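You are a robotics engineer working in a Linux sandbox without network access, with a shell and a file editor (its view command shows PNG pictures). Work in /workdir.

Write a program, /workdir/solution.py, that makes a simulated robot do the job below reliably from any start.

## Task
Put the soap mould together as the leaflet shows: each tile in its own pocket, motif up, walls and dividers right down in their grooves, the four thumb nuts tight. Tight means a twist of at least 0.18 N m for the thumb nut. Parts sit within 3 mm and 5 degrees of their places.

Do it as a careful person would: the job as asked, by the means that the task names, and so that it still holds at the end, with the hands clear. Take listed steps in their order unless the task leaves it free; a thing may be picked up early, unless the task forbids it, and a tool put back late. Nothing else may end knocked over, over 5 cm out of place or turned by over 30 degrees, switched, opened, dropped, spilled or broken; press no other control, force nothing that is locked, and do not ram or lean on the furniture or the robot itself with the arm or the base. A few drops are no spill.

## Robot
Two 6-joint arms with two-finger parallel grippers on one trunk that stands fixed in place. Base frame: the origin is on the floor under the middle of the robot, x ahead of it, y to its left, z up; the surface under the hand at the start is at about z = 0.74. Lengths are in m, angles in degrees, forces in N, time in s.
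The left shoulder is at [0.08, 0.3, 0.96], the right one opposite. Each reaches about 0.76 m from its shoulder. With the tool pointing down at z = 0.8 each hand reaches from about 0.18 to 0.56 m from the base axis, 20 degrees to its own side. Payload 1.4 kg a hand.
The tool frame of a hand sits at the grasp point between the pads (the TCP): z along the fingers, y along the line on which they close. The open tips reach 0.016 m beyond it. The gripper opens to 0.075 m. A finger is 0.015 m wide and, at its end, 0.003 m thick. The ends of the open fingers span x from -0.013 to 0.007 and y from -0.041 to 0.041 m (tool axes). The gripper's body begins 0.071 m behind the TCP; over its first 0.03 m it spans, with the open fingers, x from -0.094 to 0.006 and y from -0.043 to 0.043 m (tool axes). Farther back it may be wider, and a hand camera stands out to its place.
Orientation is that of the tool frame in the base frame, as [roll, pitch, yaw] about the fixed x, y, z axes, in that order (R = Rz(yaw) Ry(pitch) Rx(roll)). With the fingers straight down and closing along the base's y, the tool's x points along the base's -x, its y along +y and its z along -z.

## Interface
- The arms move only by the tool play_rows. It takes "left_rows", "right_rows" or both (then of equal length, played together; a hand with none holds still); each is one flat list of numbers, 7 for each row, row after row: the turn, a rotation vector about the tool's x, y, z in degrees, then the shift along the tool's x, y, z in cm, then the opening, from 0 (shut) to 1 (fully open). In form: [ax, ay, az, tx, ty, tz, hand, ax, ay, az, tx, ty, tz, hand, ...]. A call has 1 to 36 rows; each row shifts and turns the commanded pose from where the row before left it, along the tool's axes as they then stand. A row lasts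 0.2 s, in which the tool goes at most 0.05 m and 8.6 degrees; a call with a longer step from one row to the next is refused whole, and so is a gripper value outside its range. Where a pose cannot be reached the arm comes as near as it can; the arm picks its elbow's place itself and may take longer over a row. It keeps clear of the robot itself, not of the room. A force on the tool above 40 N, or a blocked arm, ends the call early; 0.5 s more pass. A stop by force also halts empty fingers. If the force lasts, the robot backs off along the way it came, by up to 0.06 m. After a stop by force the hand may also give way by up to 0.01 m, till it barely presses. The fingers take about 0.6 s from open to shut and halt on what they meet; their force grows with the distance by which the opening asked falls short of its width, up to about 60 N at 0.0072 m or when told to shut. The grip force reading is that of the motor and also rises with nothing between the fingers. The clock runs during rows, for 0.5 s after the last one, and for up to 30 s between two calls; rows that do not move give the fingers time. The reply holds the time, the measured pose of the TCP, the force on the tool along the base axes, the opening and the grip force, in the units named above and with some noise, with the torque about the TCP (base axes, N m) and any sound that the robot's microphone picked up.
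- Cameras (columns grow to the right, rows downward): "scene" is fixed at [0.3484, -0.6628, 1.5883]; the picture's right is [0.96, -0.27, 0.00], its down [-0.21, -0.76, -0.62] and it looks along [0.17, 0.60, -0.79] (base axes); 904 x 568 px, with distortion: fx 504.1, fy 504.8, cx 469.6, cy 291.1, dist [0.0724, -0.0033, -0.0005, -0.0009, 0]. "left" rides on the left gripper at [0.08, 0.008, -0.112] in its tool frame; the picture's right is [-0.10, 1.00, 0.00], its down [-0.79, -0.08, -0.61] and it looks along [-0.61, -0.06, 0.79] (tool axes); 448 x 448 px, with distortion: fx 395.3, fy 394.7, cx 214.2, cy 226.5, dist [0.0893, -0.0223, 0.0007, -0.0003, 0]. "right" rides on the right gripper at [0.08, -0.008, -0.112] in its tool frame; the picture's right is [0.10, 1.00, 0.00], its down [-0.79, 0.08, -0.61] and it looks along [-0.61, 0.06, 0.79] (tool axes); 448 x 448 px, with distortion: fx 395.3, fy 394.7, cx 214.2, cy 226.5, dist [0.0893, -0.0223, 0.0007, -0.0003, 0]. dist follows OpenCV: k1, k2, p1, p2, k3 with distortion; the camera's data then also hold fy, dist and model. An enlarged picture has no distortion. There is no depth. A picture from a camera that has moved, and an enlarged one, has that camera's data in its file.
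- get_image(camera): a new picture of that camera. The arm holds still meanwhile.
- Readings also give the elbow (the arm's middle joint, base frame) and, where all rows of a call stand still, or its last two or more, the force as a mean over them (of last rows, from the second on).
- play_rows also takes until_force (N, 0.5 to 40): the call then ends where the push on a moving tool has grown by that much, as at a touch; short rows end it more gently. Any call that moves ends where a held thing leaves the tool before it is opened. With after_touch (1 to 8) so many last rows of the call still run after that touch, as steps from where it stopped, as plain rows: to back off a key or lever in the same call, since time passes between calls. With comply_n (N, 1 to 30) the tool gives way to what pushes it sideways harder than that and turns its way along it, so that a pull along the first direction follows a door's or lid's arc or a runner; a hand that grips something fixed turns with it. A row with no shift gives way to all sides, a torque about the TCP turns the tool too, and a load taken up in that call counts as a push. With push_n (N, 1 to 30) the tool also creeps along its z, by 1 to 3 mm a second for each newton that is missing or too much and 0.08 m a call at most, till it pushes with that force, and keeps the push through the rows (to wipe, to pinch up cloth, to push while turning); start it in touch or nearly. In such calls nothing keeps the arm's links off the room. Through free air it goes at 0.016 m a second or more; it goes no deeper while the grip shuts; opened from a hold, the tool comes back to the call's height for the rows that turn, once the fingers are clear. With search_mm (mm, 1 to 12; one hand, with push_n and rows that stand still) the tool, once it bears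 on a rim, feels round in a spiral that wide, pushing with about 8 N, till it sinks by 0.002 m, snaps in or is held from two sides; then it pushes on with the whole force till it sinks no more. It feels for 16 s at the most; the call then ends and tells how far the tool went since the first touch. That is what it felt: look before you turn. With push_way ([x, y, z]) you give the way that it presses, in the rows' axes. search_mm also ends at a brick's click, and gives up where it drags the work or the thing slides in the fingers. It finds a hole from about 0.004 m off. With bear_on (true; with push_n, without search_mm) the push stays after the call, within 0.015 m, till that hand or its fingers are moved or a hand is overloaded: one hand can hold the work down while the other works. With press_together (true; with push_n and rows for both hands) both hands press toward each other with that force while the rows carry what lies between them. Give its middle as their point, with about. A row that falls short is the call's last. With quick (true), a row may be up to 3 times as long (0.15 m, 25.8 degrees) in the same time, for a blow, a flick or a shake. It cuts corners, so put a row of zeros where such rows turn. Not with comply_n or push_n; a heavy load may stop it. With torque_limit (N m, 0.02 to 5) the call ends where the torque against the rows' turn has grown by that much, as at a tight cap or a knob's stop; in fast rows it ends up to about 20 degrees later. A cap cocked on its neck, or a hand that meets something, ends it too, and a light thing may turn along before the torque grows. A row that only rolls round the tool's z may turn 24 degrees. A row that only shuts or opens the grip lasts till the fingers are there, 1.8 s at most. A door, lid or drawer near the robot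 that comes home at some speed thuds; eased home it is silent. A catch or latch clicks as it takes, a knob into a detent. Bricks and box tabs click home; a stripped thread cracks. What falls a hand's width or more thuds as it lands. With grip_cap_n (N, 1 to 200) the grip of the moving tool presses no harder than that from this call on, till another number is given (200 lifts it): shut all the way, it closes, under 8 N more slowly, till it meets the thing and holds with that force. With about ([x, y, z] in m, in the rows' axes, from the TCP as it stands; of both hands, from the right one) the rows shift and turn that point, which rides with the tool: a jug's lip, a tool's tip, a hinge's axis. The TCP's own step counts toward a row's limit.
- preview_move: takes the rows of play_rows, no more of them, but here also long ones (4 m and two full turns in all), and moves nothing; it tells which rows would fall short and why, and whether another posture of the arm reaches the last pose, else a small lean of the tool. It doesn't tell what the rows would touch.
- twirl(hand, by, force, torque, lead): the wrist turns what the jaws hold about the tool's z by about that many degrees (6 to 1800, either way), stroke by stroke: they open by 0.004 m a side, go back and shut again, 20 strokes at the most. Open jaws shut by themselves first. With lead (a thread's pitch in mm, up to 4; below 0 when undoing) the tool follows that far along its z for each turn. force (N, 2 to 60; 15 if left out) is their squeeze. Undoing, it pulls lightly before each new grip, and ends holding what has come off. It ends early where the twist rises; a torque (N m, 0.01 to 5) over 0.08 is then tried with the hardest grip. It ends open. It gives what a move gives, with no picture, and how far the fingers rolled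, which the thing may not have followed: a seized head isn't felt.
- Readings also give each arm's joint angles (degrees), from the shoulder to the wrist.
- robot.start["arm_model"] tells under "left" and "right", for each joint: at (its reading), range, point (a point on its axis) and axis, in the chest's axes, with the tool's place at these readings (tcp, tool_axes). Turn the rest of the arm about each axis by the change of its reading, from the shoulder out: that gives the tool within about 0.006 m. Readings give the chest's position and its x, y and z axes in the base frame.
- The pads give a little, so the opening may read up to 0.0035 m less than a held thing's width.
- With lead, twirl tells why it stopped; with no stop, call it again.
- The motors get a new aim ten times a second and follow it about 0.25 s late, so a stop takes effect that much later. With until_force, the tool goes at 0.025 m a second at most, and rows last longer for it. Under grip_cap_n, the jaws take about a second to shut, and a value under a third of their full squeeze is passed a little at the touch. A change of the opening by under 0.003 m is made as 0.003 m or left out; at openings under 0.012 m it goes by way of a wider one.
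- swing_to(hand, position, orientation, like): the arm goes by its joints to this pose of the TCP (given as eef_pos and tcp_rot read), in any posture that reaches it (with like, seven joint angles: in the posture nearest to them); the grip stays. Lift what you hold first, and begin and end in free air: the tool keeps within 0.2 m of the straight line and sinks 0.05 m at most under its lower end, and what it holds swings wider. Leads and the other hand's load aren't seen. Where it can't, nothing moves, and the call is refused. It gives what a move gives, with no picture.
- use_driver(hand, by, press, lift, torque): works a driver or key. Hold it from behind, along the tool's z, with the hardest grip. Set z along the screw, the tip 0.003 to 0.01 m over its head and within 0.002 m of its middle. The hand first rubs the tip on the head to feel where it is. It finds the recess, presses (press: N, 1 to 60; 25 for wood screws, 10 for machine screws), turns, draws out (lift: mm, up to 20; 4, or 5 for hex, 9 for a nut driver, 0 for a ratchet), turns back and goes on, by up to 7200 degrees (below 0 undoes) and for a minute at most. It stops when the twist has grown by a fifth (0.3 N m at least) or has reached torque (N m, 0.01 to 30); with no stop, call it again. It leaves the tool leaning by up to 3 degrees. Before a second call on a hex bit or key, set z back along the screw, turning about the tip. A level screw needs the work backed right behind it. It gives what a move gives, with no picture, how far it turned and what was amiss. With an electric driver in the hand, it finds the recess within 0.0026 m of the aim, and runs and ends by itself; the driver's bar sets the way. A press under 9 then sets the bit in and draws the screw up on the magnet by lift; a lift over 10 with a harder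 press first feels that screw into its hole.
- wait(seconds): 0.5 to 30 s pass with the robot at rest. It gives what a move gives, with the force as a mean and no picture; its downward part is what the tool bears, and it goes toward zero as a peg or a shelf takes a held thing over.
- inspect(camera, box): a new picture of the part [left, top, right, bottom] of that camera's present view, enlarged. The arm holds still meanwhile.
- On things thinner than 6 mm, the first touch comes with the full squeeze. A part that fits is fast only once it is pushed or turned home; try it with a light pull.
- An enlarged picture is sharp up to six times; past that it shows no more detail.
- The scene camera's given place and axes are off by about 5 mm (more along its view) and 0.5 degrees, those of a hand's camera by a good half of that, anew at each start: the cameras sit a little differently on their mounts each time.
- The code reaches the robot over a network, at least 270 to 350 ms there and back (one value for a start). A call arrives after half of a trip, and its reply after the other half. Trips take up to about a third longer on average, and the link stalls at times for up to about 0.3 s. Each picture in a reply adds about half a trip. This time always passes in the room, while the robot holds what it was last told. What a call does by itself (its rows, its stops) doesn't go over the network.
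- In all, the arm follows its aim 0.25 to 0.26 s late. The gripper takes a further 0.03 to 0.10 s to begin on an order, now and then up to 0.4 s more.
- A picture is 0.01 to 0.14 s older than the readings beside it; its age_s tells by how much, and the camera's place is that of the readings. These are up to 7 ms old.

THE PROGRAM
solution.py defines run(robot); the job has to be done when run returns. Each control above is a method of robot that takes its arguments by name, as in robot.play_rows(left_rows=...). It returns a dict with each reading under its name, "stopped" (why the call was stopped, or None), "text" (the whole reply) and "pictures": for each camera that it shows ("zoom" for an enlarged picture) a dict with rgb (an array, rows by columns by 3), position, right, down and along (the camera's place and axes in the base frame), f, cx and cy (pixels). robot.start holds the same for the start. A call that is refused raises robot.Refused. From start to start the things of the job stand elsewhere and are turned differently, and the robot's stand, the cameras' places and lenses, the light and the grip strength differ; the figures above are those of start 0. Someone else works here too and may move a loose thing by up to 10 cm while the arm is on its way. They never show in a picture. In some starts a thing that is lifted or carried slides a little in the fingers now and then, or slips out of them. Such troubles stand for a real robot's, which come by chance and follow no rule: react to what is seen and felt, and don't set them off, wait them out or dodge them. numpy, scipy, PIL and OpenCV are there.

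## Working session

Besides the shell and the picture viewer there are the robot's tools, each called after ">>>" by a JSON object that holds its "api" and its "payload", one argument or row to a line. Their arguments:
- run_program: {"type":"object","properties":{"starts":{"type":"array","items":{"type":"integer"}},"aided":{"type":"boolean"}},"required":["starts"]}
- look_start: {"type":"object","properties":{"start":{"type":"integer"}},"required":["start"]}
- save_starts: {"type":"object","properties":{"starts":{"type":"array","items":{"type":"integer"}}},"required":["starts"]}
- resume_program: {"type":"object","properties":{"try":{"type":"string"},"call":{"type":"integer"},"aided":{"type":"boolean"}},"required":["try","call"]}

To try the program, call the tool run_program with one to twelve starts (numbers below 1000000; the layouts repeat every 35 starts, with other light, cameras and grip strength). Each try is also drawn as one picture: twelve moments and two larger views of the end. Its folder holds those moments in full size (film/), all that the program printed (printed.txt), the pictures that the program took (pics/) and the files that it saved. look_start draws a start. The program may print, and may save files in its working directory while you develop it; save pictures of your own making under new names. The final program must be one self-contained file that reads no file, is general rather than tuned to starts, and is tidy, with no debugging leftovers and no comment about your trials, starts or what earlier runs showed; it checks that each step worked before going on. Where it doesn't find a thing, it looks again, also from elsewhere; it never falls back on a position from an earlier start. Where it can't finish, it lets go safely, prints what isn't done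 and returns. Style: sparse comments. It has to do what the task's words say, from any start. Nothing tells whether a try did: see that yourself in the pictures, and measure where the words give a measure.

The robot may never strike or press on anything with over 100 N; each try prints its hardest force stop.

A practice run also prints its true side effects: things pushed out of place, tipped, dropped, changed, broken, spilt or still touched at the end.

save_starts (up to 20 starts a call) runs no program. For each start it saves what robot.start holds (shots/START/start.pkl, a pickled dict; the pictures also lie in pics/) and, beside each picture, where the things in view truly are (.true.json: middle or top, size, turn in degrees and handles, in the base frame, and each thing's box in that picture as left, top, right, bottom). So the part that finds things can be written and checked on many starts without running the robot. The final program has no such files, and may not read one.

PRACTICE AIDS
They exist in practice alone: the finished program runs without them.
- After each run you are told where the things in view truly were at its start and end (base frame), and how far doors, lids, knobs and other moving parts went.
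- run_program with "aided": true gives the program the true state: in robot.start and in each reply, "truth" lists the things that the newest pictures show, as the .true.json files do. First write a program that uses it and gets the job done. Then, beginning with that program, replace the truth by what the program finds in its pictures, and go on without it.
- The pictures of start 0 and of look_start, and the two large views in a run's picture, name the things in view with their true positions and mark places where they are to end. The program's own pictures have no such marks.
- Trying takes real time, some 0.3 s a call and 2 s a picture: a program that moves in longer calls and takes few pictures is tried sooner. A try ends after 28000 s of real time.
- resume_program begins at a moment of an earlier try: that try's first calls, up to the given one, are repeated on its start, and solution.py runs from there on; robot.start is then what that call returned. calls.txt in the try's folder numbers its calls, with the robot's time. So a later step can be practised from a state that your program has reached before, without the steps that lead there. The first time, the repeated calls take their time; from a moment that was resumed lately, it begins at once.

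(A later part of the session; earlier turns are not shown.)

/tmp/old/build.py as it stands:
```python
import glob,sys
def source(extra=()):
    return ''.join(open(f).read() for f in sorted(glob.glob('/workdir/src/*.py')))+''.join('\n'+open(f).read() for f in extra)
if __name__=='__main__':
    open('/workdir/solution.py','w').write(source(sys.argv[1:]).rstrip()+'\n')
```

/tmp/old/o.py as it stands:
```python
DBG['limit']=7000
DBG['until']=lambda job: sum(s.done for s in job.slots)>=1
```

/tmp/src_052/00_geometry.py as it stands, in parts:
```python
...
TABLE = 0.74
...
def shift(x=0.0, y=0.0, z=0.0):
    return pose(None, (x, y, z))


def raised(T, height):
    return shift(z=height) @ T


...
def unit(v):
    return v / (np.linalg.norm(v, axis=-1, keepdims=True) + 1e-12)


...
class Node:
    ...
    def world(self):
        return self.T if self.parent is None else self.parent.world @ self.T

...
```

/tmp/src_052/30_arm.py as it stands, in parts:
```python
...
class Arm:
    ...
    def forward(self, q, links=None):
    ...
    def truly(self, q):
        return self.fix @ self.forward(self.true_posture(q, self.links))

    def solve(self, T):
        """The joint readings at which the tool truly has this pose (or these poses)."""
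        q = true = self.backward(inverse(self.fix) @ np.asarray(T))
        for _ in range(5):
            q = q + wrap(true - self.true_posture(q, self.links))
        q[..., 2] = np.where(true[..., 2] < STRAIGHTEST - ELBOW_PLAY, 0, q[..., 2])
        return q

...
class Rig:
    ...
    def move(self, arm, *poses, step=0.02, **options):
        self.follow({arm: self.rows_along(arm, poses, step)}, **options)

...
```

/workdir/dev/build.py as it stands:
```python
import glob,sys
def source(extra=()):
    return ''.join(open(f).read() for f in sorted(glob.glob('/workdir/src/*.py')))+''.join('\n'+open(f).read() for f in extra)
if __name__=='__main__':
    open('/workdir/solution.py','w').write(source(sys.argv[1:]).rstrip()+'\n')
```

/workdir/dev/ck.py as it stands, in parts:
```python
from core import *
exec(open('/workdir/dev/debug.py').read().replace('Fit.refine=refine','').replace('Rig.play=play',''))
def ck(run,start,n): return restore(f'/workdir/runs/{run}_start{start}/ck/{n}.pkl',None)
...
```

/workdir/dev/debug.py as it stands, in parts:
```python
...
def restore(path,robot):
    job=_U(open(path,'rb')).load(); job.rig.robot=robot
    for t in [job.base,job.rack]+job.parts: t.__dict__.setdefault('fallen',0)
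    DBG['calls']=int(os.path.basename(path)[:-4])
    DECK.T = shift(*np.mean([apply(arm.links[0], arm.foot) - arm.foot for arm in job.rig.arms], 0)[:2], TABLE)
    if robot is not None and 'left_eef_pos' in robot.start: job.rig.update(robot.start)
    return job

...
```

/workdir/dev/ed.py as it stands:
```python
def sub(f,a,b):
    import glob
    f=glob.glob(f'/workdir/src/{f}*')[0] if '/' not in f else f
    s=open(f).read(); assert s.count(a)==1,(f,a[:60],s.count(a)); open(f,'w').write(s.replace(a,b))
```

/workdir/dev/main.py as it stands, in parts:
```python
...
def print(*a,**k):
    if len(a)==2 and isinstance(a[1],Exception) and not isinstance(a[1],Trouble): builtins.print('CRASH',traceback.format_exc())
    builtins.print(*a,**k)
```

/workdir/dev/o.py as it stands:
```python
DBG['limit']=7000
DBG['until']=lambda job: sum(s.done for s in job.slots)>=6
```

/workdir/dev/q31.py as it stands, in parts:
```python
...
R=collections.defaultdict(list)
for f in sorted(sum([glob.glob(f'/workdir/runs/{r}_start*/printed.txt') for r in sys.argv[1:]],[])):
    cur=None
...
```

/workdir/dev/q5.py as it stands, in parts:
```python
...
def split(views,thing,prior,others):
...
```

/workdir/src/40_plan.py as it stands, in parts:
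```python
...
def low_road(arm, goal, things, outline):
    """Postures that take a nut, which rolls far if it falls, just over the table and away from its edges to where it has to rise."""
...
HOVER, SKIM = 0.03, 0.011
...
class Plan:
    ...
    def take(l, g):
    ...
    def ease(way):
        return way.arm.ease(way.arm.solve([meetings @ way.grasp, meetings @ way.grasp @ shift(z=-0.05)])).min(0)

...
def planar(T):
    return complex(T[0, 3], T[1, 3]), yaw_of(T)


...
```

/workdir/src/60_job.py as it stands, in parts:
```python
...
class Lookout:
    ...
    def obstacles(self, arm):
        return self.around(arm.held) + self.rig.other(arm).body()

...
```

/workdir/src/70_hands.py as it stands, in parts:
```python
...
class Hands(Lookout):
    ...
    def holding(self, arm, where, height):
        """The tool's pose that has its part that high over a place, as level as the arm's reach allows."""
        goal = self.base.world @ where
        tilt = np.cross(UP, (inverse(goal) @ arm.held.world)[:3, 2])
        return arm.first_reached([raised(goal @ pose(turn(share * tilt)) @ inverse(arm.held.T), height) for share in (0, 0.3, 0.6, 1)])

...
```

View /workdir/pics/s.png

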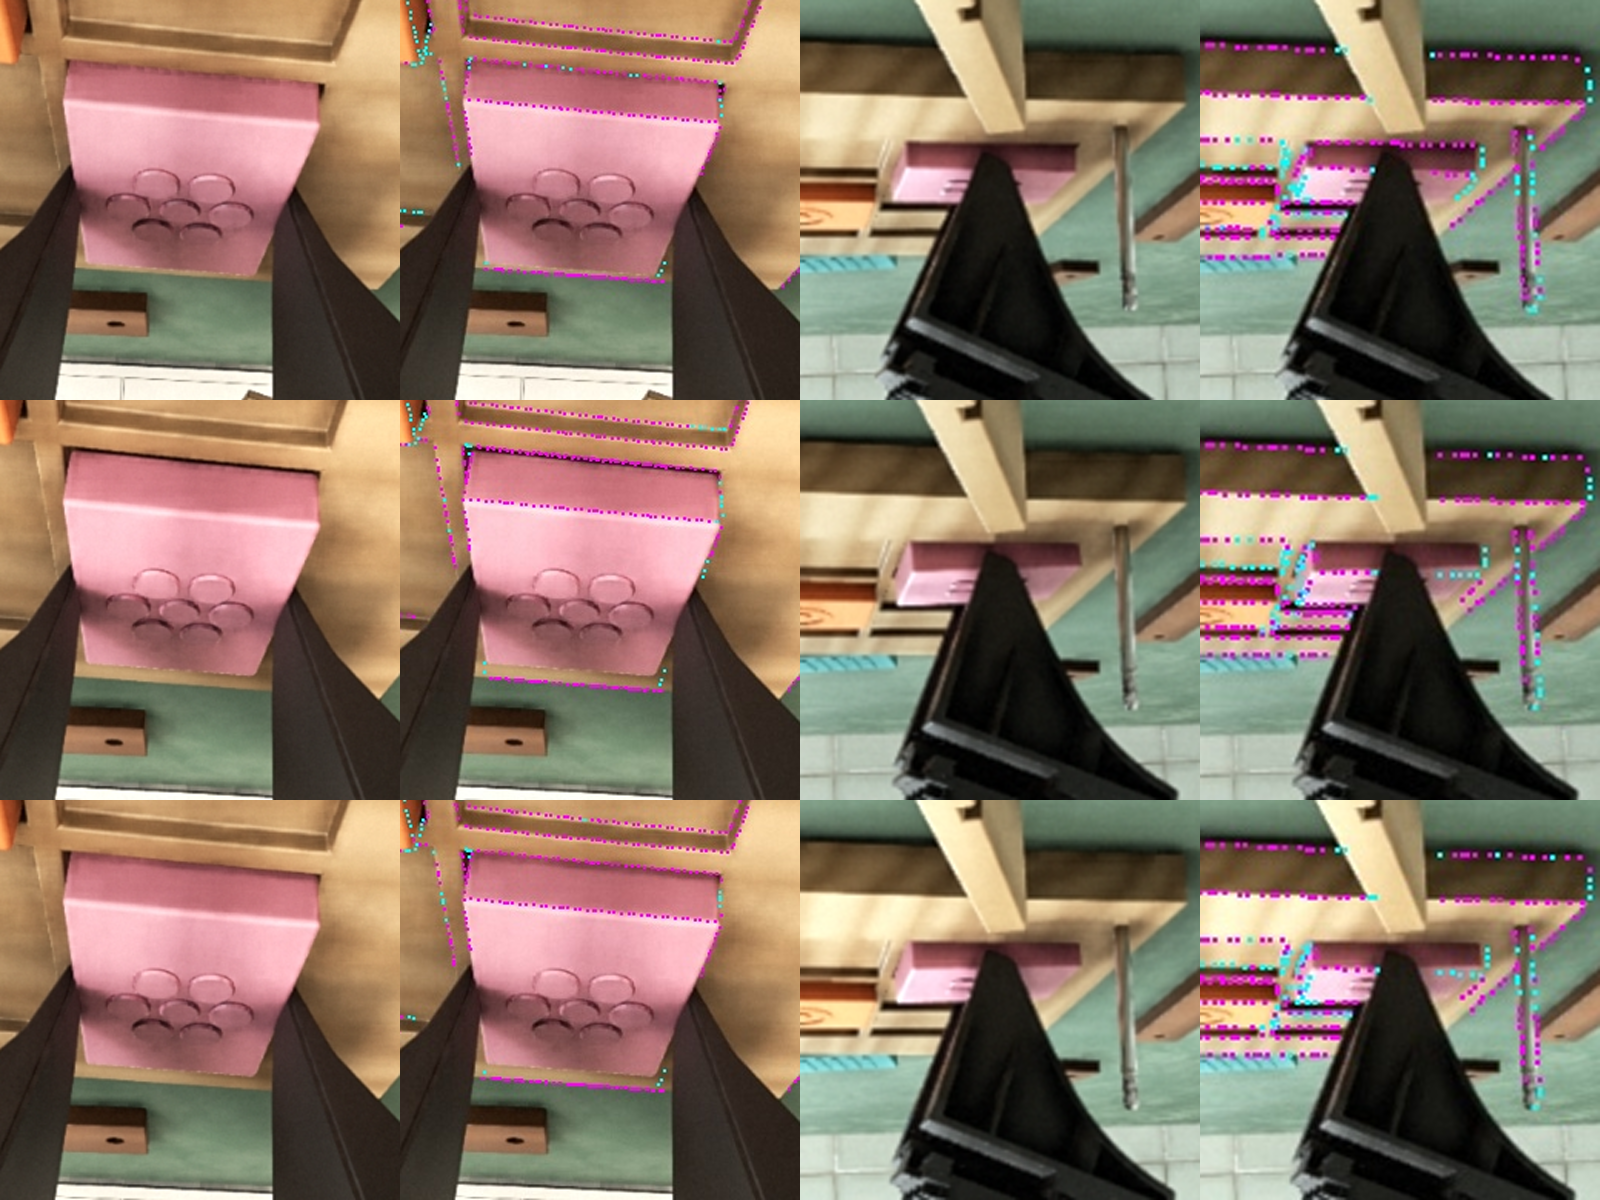

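```bash
cd /workdir; cat src/20_vision.py
```

```text
# ---------------------------------------------------------------- fitting shapes to pictures

# Sections of a finger: height, back and front along the tool's x, and thickness, in mm.
FINGER = np.array([(15.5, -5, 6.5, 2.4), (8, -12, 6.5, 3.8), (0, -20, 6.5, 5.3), (-13, -33, 6.5, 8), (-22, -44, 6.5, 12),
                   (-37, -66, 6.5, 19), (-47, -96, 6.5, 26), (-60, -96, 6.5, 28)]) * MM
DIRECTIONS = 12


def corners(box):
    return np.array(list(itertools.product(*box)))


class View:
    """A picture, the frame of the camera that took it, and what hides the scene in it."""

    def __init__(self, picture, camera, screens=(), doubt=spread(1.3, 0.22)):
        self.rgb, self.camera, self.screens = picture['rgb'], camera, [DECK, *screens]
        self.f = np.array([picture['f'], picture.get('fy', picture['f'])])
        self.centre = np.array([picture['cx'], picture['cy']])
        self.dist = picture.get('dist')
        self.size = np.array(self.rgb.shape[1::-1])
        self.free = np.ones(self.rgb.shape[:2], np.uint8)
        tone = cv2.GaussianBlur(100 * np.log(self.rgb + np.float32(60)), (0, 0), 0.8)
        self.slopes = [cv2.Sobel(tone, cv2.CV_32F, *d, scale=16).astype(np.int16) for d in ((1, 0), (0, 1))]
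        self.doubt = doubt

    def frozen(self):
        self.camera = Node(self.camera.world)
        return self

    def pixels(self, X):
        x = X[..., :2] / np.maximum(X[..., 2:], 1e-3)
        if self.dist is not None:
            k1, k2, p1, p2 = self.dist[:4]
            r = np.minimum((x * x).sum(-1, keepdims=True), 2.0)
            x = x * (1 + k1 * r + k2 * r * r + 2 * x @ np.array([[p2], [p1]])) + r * (p2, p1)
        return x * self.f + self.centre

    def project(self, points):
        return self.pixels(apply(inverse(self.camera.world), points))

    def rays(self, uv):
        X = np.concatenate([(uv - self.centre) / self.f, 0 * uv[..., :1] + 1], -1)
        for _ in range(4):
            X[..., :2] += (uv - self.pixels(X)) / self.f
        return X @ self.camera.world[:3, :3].T

    def on_plane(self, uv, height):
        rays, eye = self.rays(uv), self.camera.world[:3, 3]
        return eye[:2] + rays[..., :2] * (height - eye[2]) / np.minimum(rays[..., 2:], -1e-3)

    def nearest(self, uv):
        """The rows and columns of the pixels nearest to these points."""
        return tuple(np.moveaxis(np.clip(np.round(uv), 0, self.size - 1).astype(int), -1, 0)[::-1])

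    def inside(self, uv, border=3):
        return ((uv > border) & (uv < self.size - 1 - border)).all(-1) & (self.free[self.nearest(uv)] > 0)

    def lines(self):
        """The ends of the picture's straight edges."""
        finder = cv2.createLineSegmentDetector(cv2.LSD_REFINE_STD)
        found = [finder.detect(cv2.sqrt(self.rgb[..., c] * np.float32(255)).astype(np.uint8))[0] for c in (0, 1)]
        ends = np.vstack([np.zeros((0, 1, 4))] + [f for f in found if f is not None]).reshape(-1, 2, 2)
        return ends[self.inside(ends.mean(1)) & (np.linalg.norm(ends[:, 0] - ends[:, 1], axis=1) > 12)]

    def trace(self, chains, blur):
        """How much of an edge the picture shows along each chain of points, and the share of the chain that is in view."""
        uv = self.project(chains)
        seen, way, (v, u) = self.inside(uv[:, :-1]), np.diff(uv, axis=1), self.nearest(uv[:, :-1])
        layer = np.round(np.arctan2(way[..., 0], -way[..., 1]) / np.pi * DIRECTIONS).astype(int) % DIRECTIONS
        return (self.edge_maps(blur)[layer, v + 1, u + 1] * seen).mean(1) / 50, seen.mean(1)

    def mask_gripper(self, opening, margin=1.2 * MM):
        hulls = [corners([(-0.096, -0.001), (-0.06, 0.06), (-0.085, -0.059)])]
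        for side in (1, -1):
            rings = [[(x, side * (opening / 2 + y), z) for x in (back, front) for y in (0, thick)]
                     for z, back, front, thick in FINGER]
            hulls += [np.array(a + b) for a, b in zip(rings, rings[1:])]
        for hull in hulls:
            uv = self.pixels(apply(inverse(self.camera.T), hull))
            cv2.fillConvexPoly(self.free, cv2.convexHull(np.clip(uv, -9999, 9999).astype(np.int32)), 0)
        size = 2 * int(margin / 0.14 * self.f[0]) + 3
        self.free = cv2.erode(self.free, np.ones((size, size), np.uint8))
        return self

    @functools.lru_cache(maxsize=14)
    def edge_maps(self, blur):
        """How much of an edge there is near each pixel (in hundredths), for each direction, less the local average."""
        gx, gy = (g / np.float32(128) for g in self.slopes)
        xx, yy, xy = (np.einsum('ijk,ijk->ij', a, b) for a, b in ((gx, gx), (gy, gy), (gx, gy)))
        strength = np.sqrt(xx + yy)
        bins = (np.arctan2(2 * xy, xx - yy) * (DIRECTIONS / 2 / np.pi)) % DIRECTIONS
        ridge = np.maximum(strength - cv2.blur(strength, (7, 7)), 0)
        ridge *= self.free / (ridge + 1.5) * (100 * math.hypot(blur, 0.8))
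        maps = np.zeros((DIRECTIONS, *(self.size[::-1] + 2)), np.int16)
        for k in range(DIRECTIONS):
            layer = ridge * np.clip(abs(abs(bins - k) - DIRECTIONS / 2) - (DIRECTIONS / 2 - 1.4), 0, 1)
            maps[k, 1:-1, 1:-1] = cv2.GaussianBlur(layer, (0, 0), blur) - cv2.blur(layer, (25, 25))
        return np.clip(maps, -127, 127).astype(np.int8)


class Edges:
    """The points on some things' edges that a view should show."""

    def __init__(self, view, things, others, spacing):
        self.view = view
        eye, to_camera = view.camera.world[:3, 3], inverse(view.camera.world)
        solids = [(inverse(t.world), t.shape) for t in {*things, *others, *view.screens}]
        rows, owner = [np.zeros((0, 7))], []
        for k, thing in enumerate(things):
            W = thing.world
            local_eye = apply(inverse(W), eye)
            S = thing.shape.samples(local_eye)
            X = apply(to_camera @ W, S[:, :3])
            sight = unit(local_eye - S[:, :3])
            scale = view.f[0] / np.maximum(X[:, 2], 1e-3)
            across = np.cross(S[:, 3:6], sight)
            along = np.linalg.norm(across, axis=1) * scale
            facing = np.c_[(S[:, 6:9] * sight).sum(1), (S[:, 9:12] * sight).sum(1)]
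            keep = (X[:, 2] > 0.03) & (S[:, 16] < S[:, 17] * along / spacing) & (S[:, 15] * along > 1.2)
            keep &= (facing.max(1) > -0.1) & view.inside(view.pixels(X))
            S, facing, scale = S[keep], facing[keep], scale[keep]
            faint = ((facing > 0) & (facing * S[:, 12:14] * scale[:, None] < 3) & (S[:, 12:14] < 0.09)).any(1)
            faint |= (facing.min(1) > 0) & ('divider' in thing.kind)
            probe = apply(W, S[:, :3] + 0.25 * MM * (S[:, 6:9] + S[:, 9:12]))
            seen = probe[:, 2] > TABLE - 0.02
            for to_local, solid in solids:
                local, origin = apply(to_local, probe), apply(to_local, eye)
                near = np.flatnonzero(seen & blocked(origin, local, solid.hull))
                seen[near[blocked(origin, local[near], solid.boxes)]] = False
            weight = S[:, 14] * np.where(faint, 0.25, 1)
            rows.append(np.c_[S[:, :6], weight][seen])
            owner += [k] * int(seen.sum())
        rows = np.vstack(rows)
        self.things, self.owner = things, np.array(owner, int)
        self.local, self.tangent, self.weight = rows[:, :3], rows[:, 3:6], rows[:, 6]

    def locate(self, priors):
        """Their pixels, their normals in the picture, and how the pixels move with the free frames."""
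        view, C = self.view, self.view.camera.world
        W = np.array([t.world for t in self.things])[self.owner]
        X = np.einsum('nij,nj->ni', W[:, :3, :3], self.local) + W[:, :3, 3]
        Xc = apply(inverse(C), X)
        self.uv = view.pixels(Xc)
        lens = np.zeros((len(X), 2, 3))
        lens[:, 0, 0] = lens[:, 1, 1] = 1
        lens[:, :, 2] = -Xc[:, :2] / Xc[:, 2:]
        lens = (lens * (view.f[0] / Xc[:, 2, None, None])) @ C[:3, :3].T
        t = unit(np.einsum('nij,njk,nk->ni', lens, W[:, :3, :3], self.tangent))
        self.normal = np.c_[-t[:, 1], t[:, 0]]
        blocks = []
        for node, root in priors.items():
            sign = np.array([node in t.chain() for t in self.things])[self.owner] - 1.0 * (node in view.camera.chain())
            N = node.world
            motion = np.concatenate([lens, np.cross((X - N[:3, 3])[:, None], lens)], 2)
            blocks.append(sign[:, None, None] * (motion @ (np.kron(np.eye(2), N[:3, :3]) @ root)))
        self.jacobian = np.concatenate(blocks, 2) if blocks else np.zeros((len(X), 2, 0))
        return self

    def score(self, steps, blur):
        maps = self.view.edge_maps(blur)
        pick = slice(None, None, 1 + len(self.uv) * len(steps) // 1000000)
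        layer = np.round(np.arctan2(self.normal[pick, 1], self.normal[pick, 0]) / np.pi * DIRECTIONS).astype(int)
        J, steps = self.jacobian[pick].astype(np.float32), steps.astype(np.float32)
        u, v = (np.clip(self.uv[pick, i, None].astype(np.float32) + 1.5 + J[:, i] @ steps.T, 0, self.view.size[i] + 1)
                .astype(np.int32) for i in (0, 1))
        return (self.weight[pick] * pick.step / 100).astype(np.float32) @ maps[layer[:, None] % DIRECTIONS, v, u]

    def measure(self, reach):
        """The offset of the picture's edge from each point along its normal, and how clear that edge is."""
        s = np.arange(-reach - 1, reach + 1.1, 0.5)
        grid = (self.uv[:, None] + self.normal[:, None] * s[:, None]).astype(np.float32)
        gx, gy = (cv2.remap(g, grid[..., 0], grid[..., 1], cv2.INTER_CUBIC) / 128 for g in self.view.slopes)
        nx, ny = self.normal.T[:, :, None, None]
        across, along = (np.linalg.norm(g, axis=2) for g in (gx * nx + gy * ny, gy * nx - gx * ny))
        a, b, c = across[:, :-2], across[:, 1:-1], across[:, 2:]
        clear = np.clip(b - 1.5 * along[:, 1:-1] - 0.5 * across.min(1, keepdims=True), 0, None)
        clear = clear / (clear + 2.5) * ((b >= a) & (b > c))
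        i = np.arange(len(b)), (clear * np.exp(-0.5 * (s[1:-1] / reach) ** 2 * 2)).argmax(1)
        self.offset = s[1:-1][i[1]] + 0.25 * np.clip((a[i] - c[i]) / np.minimum(a[i] - 2 * b[i] + c[i], -1e-6), -2, 2)
        self.clear = clear[i] * self.view.inside(self.uv + self.normal * self.offset[:, None], 2)
        return self


class Fit:
    """Moves the frames in priors (frame: spread, or a root of its covariance) so that the things match the views."""

    def __init__(self, views, things, priors, others=(), spacing=5.0):
        self.views, self.things, self.others, self.spacing = views, list(things), list(others), spacing
        self.priors = {n: np.diag(p)[:, p > 0] if p.ndim == 1 else p for n, p in priors.items()}
        ends = np.cumsum([0] + [p.shape[1] for p in self.priors.values()])
        self.slices = {n: slice(a, b) for n, a, b in zip(self.priors, ends, ends[1:])}
        self.start = {n: n.T.copy() for n in self.priors}
        self.x = np.zeros(ends[-1])
        self.covariance = np.eye(len(self.x))
        self.edges = []

    def put(self, x):
        self.x = x
        for node, root in self.priors.items():
            node.T = self.start[node] @ from_twist(root @ x[self.slices[node]])

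    def undo(self):
        self.put(0 * self.x)

    def collect(self, things=None, views=None):
        edges = [Edges(view, things or self.things, self.things + self.others, self.spacing) for view in views or self.views]
        self.edges = [e for e in edges if len(e.owner)]

    def search(self, nodes=None, things=None, count=4000):
        """Tries poses from all over the prior, and closes in on the best of them."""
        nodes = nodes or list(self.priors)
        self.collect(things, [view for view in self.views if {*nodes} & {*view.camera.chain()}] if len(nodes) == 1 else None)
        if not self.edges:
            return self
        free = np.zeros(len(self.x), bool)
        for node in nodes:
            free[self.slices[node]] = True
        J = np.vstack([e.locate(self.priors).jacobian.reshape(-1, len(free)) for e in self.edges])[:, free]
        power, axes = np.linalg.eigh(2 * J.T @ J / len(J))
        reach = np.sqrt(np.maximum(power, 1e-9))
        tries = RNG.normal(size=(count, free.sum())) * 1.2 @ axes.T - self.x[free]
        tries[0] = 0
        for blur, keep in ((4.0, 60), (4.0, 40), (2.0, 25), (2.0, 15), (1.0, 8), (1.0, 1))[2 * (reach.max() < 5):]:
            steps = np.zeros((len(tries), len(free)))
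            steps[:, free] = tries
            value = sum(e.score(steps, blur) for e in self.edges) - 0.5 * ((self.x + steps) ** 2).sum(1)
            best, open_ = [], np.ones(len(tries), bool)
            while open_.any() and len(best) < keep:
                best.append(tries[np.where(open_, value, -np.inf).argmax()])
                open_ &= np.linalg.norm((tries - best[-1]) @ axes * reach, axis=1) > 0.5 * blur
            jitter = RNG.normal(size=(len(best), 1500 // len(best), free.sum())) * np.minimum(0.45 * blur / reach, 0.6)
            jitter[:, 0] = 0
            tries = (np.array(best)[:, None] + jitter @ axes.T).reshape(-1, free.sum())
        x = self.x.copy()
        x[free] += best[0]
        self.put(x)
        return self

    def refine(self, reaches=(3.0, 2.0, 1.5)):
        self.collect()
        for reach in reaches if self.edges else ():
            J = np.vstack([np.einsum('ni,nik->nk', e.locate(self.priors).normal, e.jacobian) for e in self.edges])
            offset = np.concatenate([e.measure(reach).offset for e in self.edges])
            trust = np.concatenate([e.weight * e.clear for e in self.edges]) / 0.6 ** 2
            step = np.zeros(len(self.x))
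            for _ in range(4):
                w = trust / (1 + ((offset - J @ step) / (0.35 * reach)) ** 2) ** 2
                H = J.T @ (J * w[:, None]) + np.eye(len(step))
                step = np.linalg.solve(H, J.T @ (w * offset) - self.x)
            self.covariance = np.linalg.inv(H)
            self.put(self.x + step)
        for e in self.edges:
            e.locate({}).measure(1.5)
        return self

    def support(self, *things):
        """The share of the expected edge points (of these things) that the pictures bear out, and their number."""
        found = total = 0.0
        for e in self.edges:
            w = e.weight * np.array([not things or t in things for t in e.things])[e.owner]
            found += w @ (np.minimum(e.clear / 0.4, 1) * np.exp(-0.5 * (e.offset / 0.8) ** 2))
            total += w.sum()
        return found / max(total, 1e-9), total

    def error(self, node):
        root, s = self.priors[node], self.slices[node]
        return root @ self.covariance[s, s] @ root.T
```

```bash
cd /workdir && cat > /tmp/e3.py <<'E'
from ed import sub
sub('70','''            if part.kind == 'tile' and aside < 0.004 and low < min(0.0025, high - 0.002) and pushes < 3:
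                pushes += 1
                downhill = shift(*0.007 * unit(part.world[:3, 2] * (1, 1, 0)))
                rig.move(arm, downhill @ arm.tool.T, downhill @ tool_at(-0.002), tool_at(-0.002), step=0.002)
            elif entered and high < reached - 0.004:
''','''            if entered and high < reached - 0.004:
''')
sub('70','''            if entered and pushes > 3 and high < entry / 2:
                break
''','''            nearly = dips + pushes > 2 and aside < 0.004 and low < 0.0035 and high < entry
            if entered and pushes > 3 and high < entry / 2 or part.kind == 'tile' and nearly:
                break
''')
E
PYTHONPATH=dev python /tmp/e3.py; printf "DBG['limit']=7000\nDBG['until']=lambda job: sum(s.done for s in job.slots)>=2\n" > dev/o.py && python dev/build.py dev/debug.py dev/main.py dev/o.py
cat > dev/q32.py <<'E'
# offline: low road at the nut placements of a run
import sys,glob,re,time
src=''.join(open(f).read() for f in sorted(glob.glob('/workdir/src/*.py')))+open('/workdir/dev/debug.py').read()
exec(src)
for R_ in sys.argv[1:]:
  for f in sorted(glob.glob(f'/workdir/runs/{R_}/printed.txt')):
    for l in open(f):
        m=re.match(r'\[(\d+) \d+s\] > place (\w+) slot nut \(([-\d.]+),([-\d.]+)',l)
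        ck=m and f.replace('printed.txt',f'ck/{m[1]}.pkl')
        if m and os.path.exists(ck):
            job=restore(ck,None); arm=getattr(job.rig,m[2]); nut=arm.held
            slot=min(job.steps[-1],key=lambda s:abs(planar(s.poses[0])[0]-complex(float(m[3]),float(m[4]))))
            arm.q=arm.solve(raised(arm.tool.T,TABLE+SKIM-nut.world[2,3])); arm.take(arm.forward(arm.q))
            goal=min((arm.solve(job.holding(arm,w,0.017)) for w in slot.poses),key=lambda q:abs(q-arm.q).max()-5*min(arm.ease(q),0.2))
            t=time.time(); way=low_road(arm,goal,job.obstacles(arm),job.outline); t=time.time()-t
            P=lambda q:(arm.truly(q)[:2,3]*1e3).round().astype(int)
            print(f.split('/')[3][9:],m[1],'from',P(arm.q),'edge %d'%(1e3*job.outline.real.min()),'via',len(way),[*P(way[len(way)//2]),*P(way[-1])] if way else '', 'to',P(goal),'%.1fs'%t)
E
python dev/q32.py '052_start20[25]' '052_start17[57]' 048_start153 2>&1 | sed 's/np.int64//g' | tail -30
```

```text
202 651 from [352 169] edge 294 via 7 [(404), (166), (447), (170)] to [374 100] 0.3s
202 726 from [317  73] edge 294 via 0  to [538 102] 1.2s
202 845 from [ 306 -125] edge 294 via 0  to [ 543 -107] 1.4s
202 974 from [ 353 -293] edge 294 via 10 [(391), (-213), (426), (-191)] to [ 380 -110] 0.3s
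205 954 from [232 140] edge 180 via 0  to [485 134] 1.0s
205 1016 from [432 473] edge 180 via 18 [(424), (326), (420), (216)] to [486 133] 0.3s
205 1099 from [248 -41] edge 180 via 0  to [478 -73] 1.1s
205 1188 from [202 -87] edge 180 via 13 [(280), (-148), (363), (-154)] to [313 -72] 0.3s
175 590 from [314  52] edge 297 via 0  to [524 130] 1.3s
175 682 from [312 -49] edge 297 via 0  to [532 -77] 1.1s
175 795 from [310 124] edge 297 via 0  to [358 122] 0.6s
175 875 from [320 175] edge 297 via 0  to [368 -84] 1.0s
177 651 from [305 220] edge 285 via 15 [(412), (222), (513), (218)] to [507 141] 0.2s
177 746 from [ 361 -350] edge 285 via 22 [(468), (-218), (497), (-164)] to [524 -67] 0.4s
177 867 from [ 410 -439] edge 285 via 0  to [343 125] 1.4s
177 946 from [297 171] edge 285 via 0  to [360 -78] 1.3s
153 747 from [456 385] edge 273 via 19 [(444), (245), (409), (130)] to [318  60] 0.7s
153 825 from [ 428 -198] edge 273 via 0  to [520  68] 1.2s
153 960 from [547 366] edge 273 via 0  to [ 327 -108] 1.7s
```

>>> {"api": "resume_program", "payload": {
  "try": "052_start205",
  "call": 125
}}

```text
start 205: the program ran to its end; ended at 326 s after 24 calls; force stops 0; side effects: none; picture: runs/054_start205/film.png
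truly, at the start (base frame, m): mould base middle [0.411, 0.027, 0.786], turned -92.0 degrees; pink motif tile middle [0.36, -0.271, 0.747], turned -110.0 degrees; yellow motif tile middle [0.237, -0.458, 0.747], turned -27.0 degrees; teal motif tile middle [0.397, -0.157, 0.747], turned -77.0 degrees; purple motif tile middle [0.244, -0.191, 0.747], turned -107.0 degrees; orange motif tile middle [0.354, -0.382, 0.747], turned 36.0 degrees; blue motif tile middle [0.254, -0.298, 0.747], turned 174.0 degrees; long wall middle [0.223, 0.301, 0.765], turned 80.0 degrees; end wall middle [0.345, 0.367, 0.765], turned 84.0 degrees; cross divider middle [0.555, 0.344, 0.771], turned -57.0 degrees; clamp bar middle [0.55, -0.319, 0.745], turned 72.0 degrees; long wall middle [0.294, 0.324, 0.765], turned 87.0 degrees; end wall middle [0.409, 0.284, 0.765], turned -70.0 degrees; cross divider middle [0.588, 0.366, 0.771], turned -57.0 degrees; clamp bar middle [0.598, -0.026, 0.745], turned 92.0 degrees; long divider middle [0.521, 0.322, 0.771], turned -57.0 degrees
truly, at the end (base frame, m): mould base middle [0.411, 0.027, 0.786], turned -92.0 degrees; pink motif tile middle [0.451, 0.082, 0.762], turned -92.0 degrees; yellow motif tile middle [0.237, -0.458, 0.747], turned -27.0 degrees; teal motif tile middle [0.397, -0.157, 0.747], turned -77.0 degrees; purple motif tile middle [0.244, -0.191, 0.747], turned -107.0 degrees; orange motif tile middle [0.372, 0.028, 0.762], turned 88.0 degrees; blue motif tile middle [0.254, -0.298, 0.747], turned 174.0 degrees; long wall middle [0.223, 0.301, 0.765], turned 80.0 degrees; cross divider middle [0.555, 0.344, 0.771], turned -57.0 degrees; clamp bar middle [0.55, -0.319, 0.745], turned 72.0 degrees; long wall middle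 [0.294, 0.324, 0.765], turned 87.0 degrees; end wall middle [0.409, 0.284, 0.765], turned -70.0 degrees; cross divider middle [0.588, 0.366, 0.771], turned -57.0 degrees; clamp bar middle [0.598, -0.026, 0.745], turned 92.0 degrees; long divider middle [0.521, 0.322, 0.771], turned -57.0 degrees; thumb nut middle [0.258, -0.046, 0.747], turned -178.0 degrees
5 31s]    misfit [-2.2 -0.8  3.2 -0.   1.8  0.2] xy 2.3 z 2.1..4.3
[146 32s]    misfit [-0.1 -0.3  1.   0.1  1.2  0.2] xy 0.4 z 0.2..1.7
[149 34s]  fit watch 0.79/927 base 0.79/675 [-0.4  0.4  0.   0.   0.   0. ] [ 0.9 -0.4  1.7  0.1  0.4 -0. ] [ 0.3  0.2 -0.  -0.   0.  -0. ]
[149 34s]    misfit [ 0.3  0.6 -0.  -0.   0.1  0.1] xy 0.7 z -0.1..0.1
[149 34s] stop
[149 34s] END 2 done; MB 163 cpu 4
                                                                                                                                                                                                                                                                                                                                                                                                                                                                                                                                                                                                                                                                                                                                                                                                                                                                                                                                                                                                                                                                                                                                                                                                                                                                                                                                                                                                                                                                                                                                                                                                                                                                                                        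                                                                                                                                                                                                                                                                                                                                                                                                                                                                            .
```

```bash
cd /workdir && wc -l src/*.py && cat dev/o.py && cat dev/q32.py
```

```text
   129 src/00_geometry.py
   187 src/10_shapes.py
   271 src/20_vision.py
   277 src/30_arm.py
   604 src/40_plan.py
   402 src/50_find.py
   345 src/60_job.py
   313 src/70_hands.py
   278 src/80_job.py
  2806 total
DBG['limit']=7000
DBG['until']=lambda job: sum(s.done for s in job.slots)>=2
# offline: low road at the nut placements of a run
import sys,glob,re,time
src=''.join(open(f).read() for f in sorted(glob.glob('/workdir/src/*.py')))+open('/workdir/dev/debug.py').read()
exec(src)
for R_ in sys.argv[1:]:
  for f in sorted(glob.glob(f'/workdir/runs/{R_}/printed.txt')):
    for l in open(f):
        m=re.match(r'\[(\d+) \d+s\] > place (\w+) slot nut \(([-\d.]+),([-\d.]+)',l)
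        ck=m and f.replace('printed.txt',f'ck/{m[1]}.pkl')
        if m and os.path.exists(ck):
            job=restore(ck,None); arm=getattr(job.rig,m[2]); nut=arm.held
            slot=min(job.steps[-1],key=lambda s:abs(planar(s.poses[0])[0]-complex(float(m[3]),float(m[4]))))
            arm.q=arm.solve(raised(arm.tool.T,TABLE+SKIM-nut.world[2,3])); arm.take(arm.forward(arm.q))
            goal=min((arm.solve(job.holding(arm,w,0.017)) for w in slot.poses),key=lambda q:abs(q-arm.q).max()-5*min(arm.ease(q),0.2))
            t=time.time(); way=low_road(arm,goal,job.obstacles(arm),job.outline); t=time.time()-t
            P=lambda q:(arm.truly(q)[:2,3]*1e3).round().astype(int)
            print(f.split('/')[3][9:],m[1],'from',P(arm.q),'edge %d'%(1e3*job.outline.real.min()),'via',len(way),[*P(way[len(way)//2]),*P(way[-1])] if way else '', 'to',P(goal),'%.1fs'%t)
```

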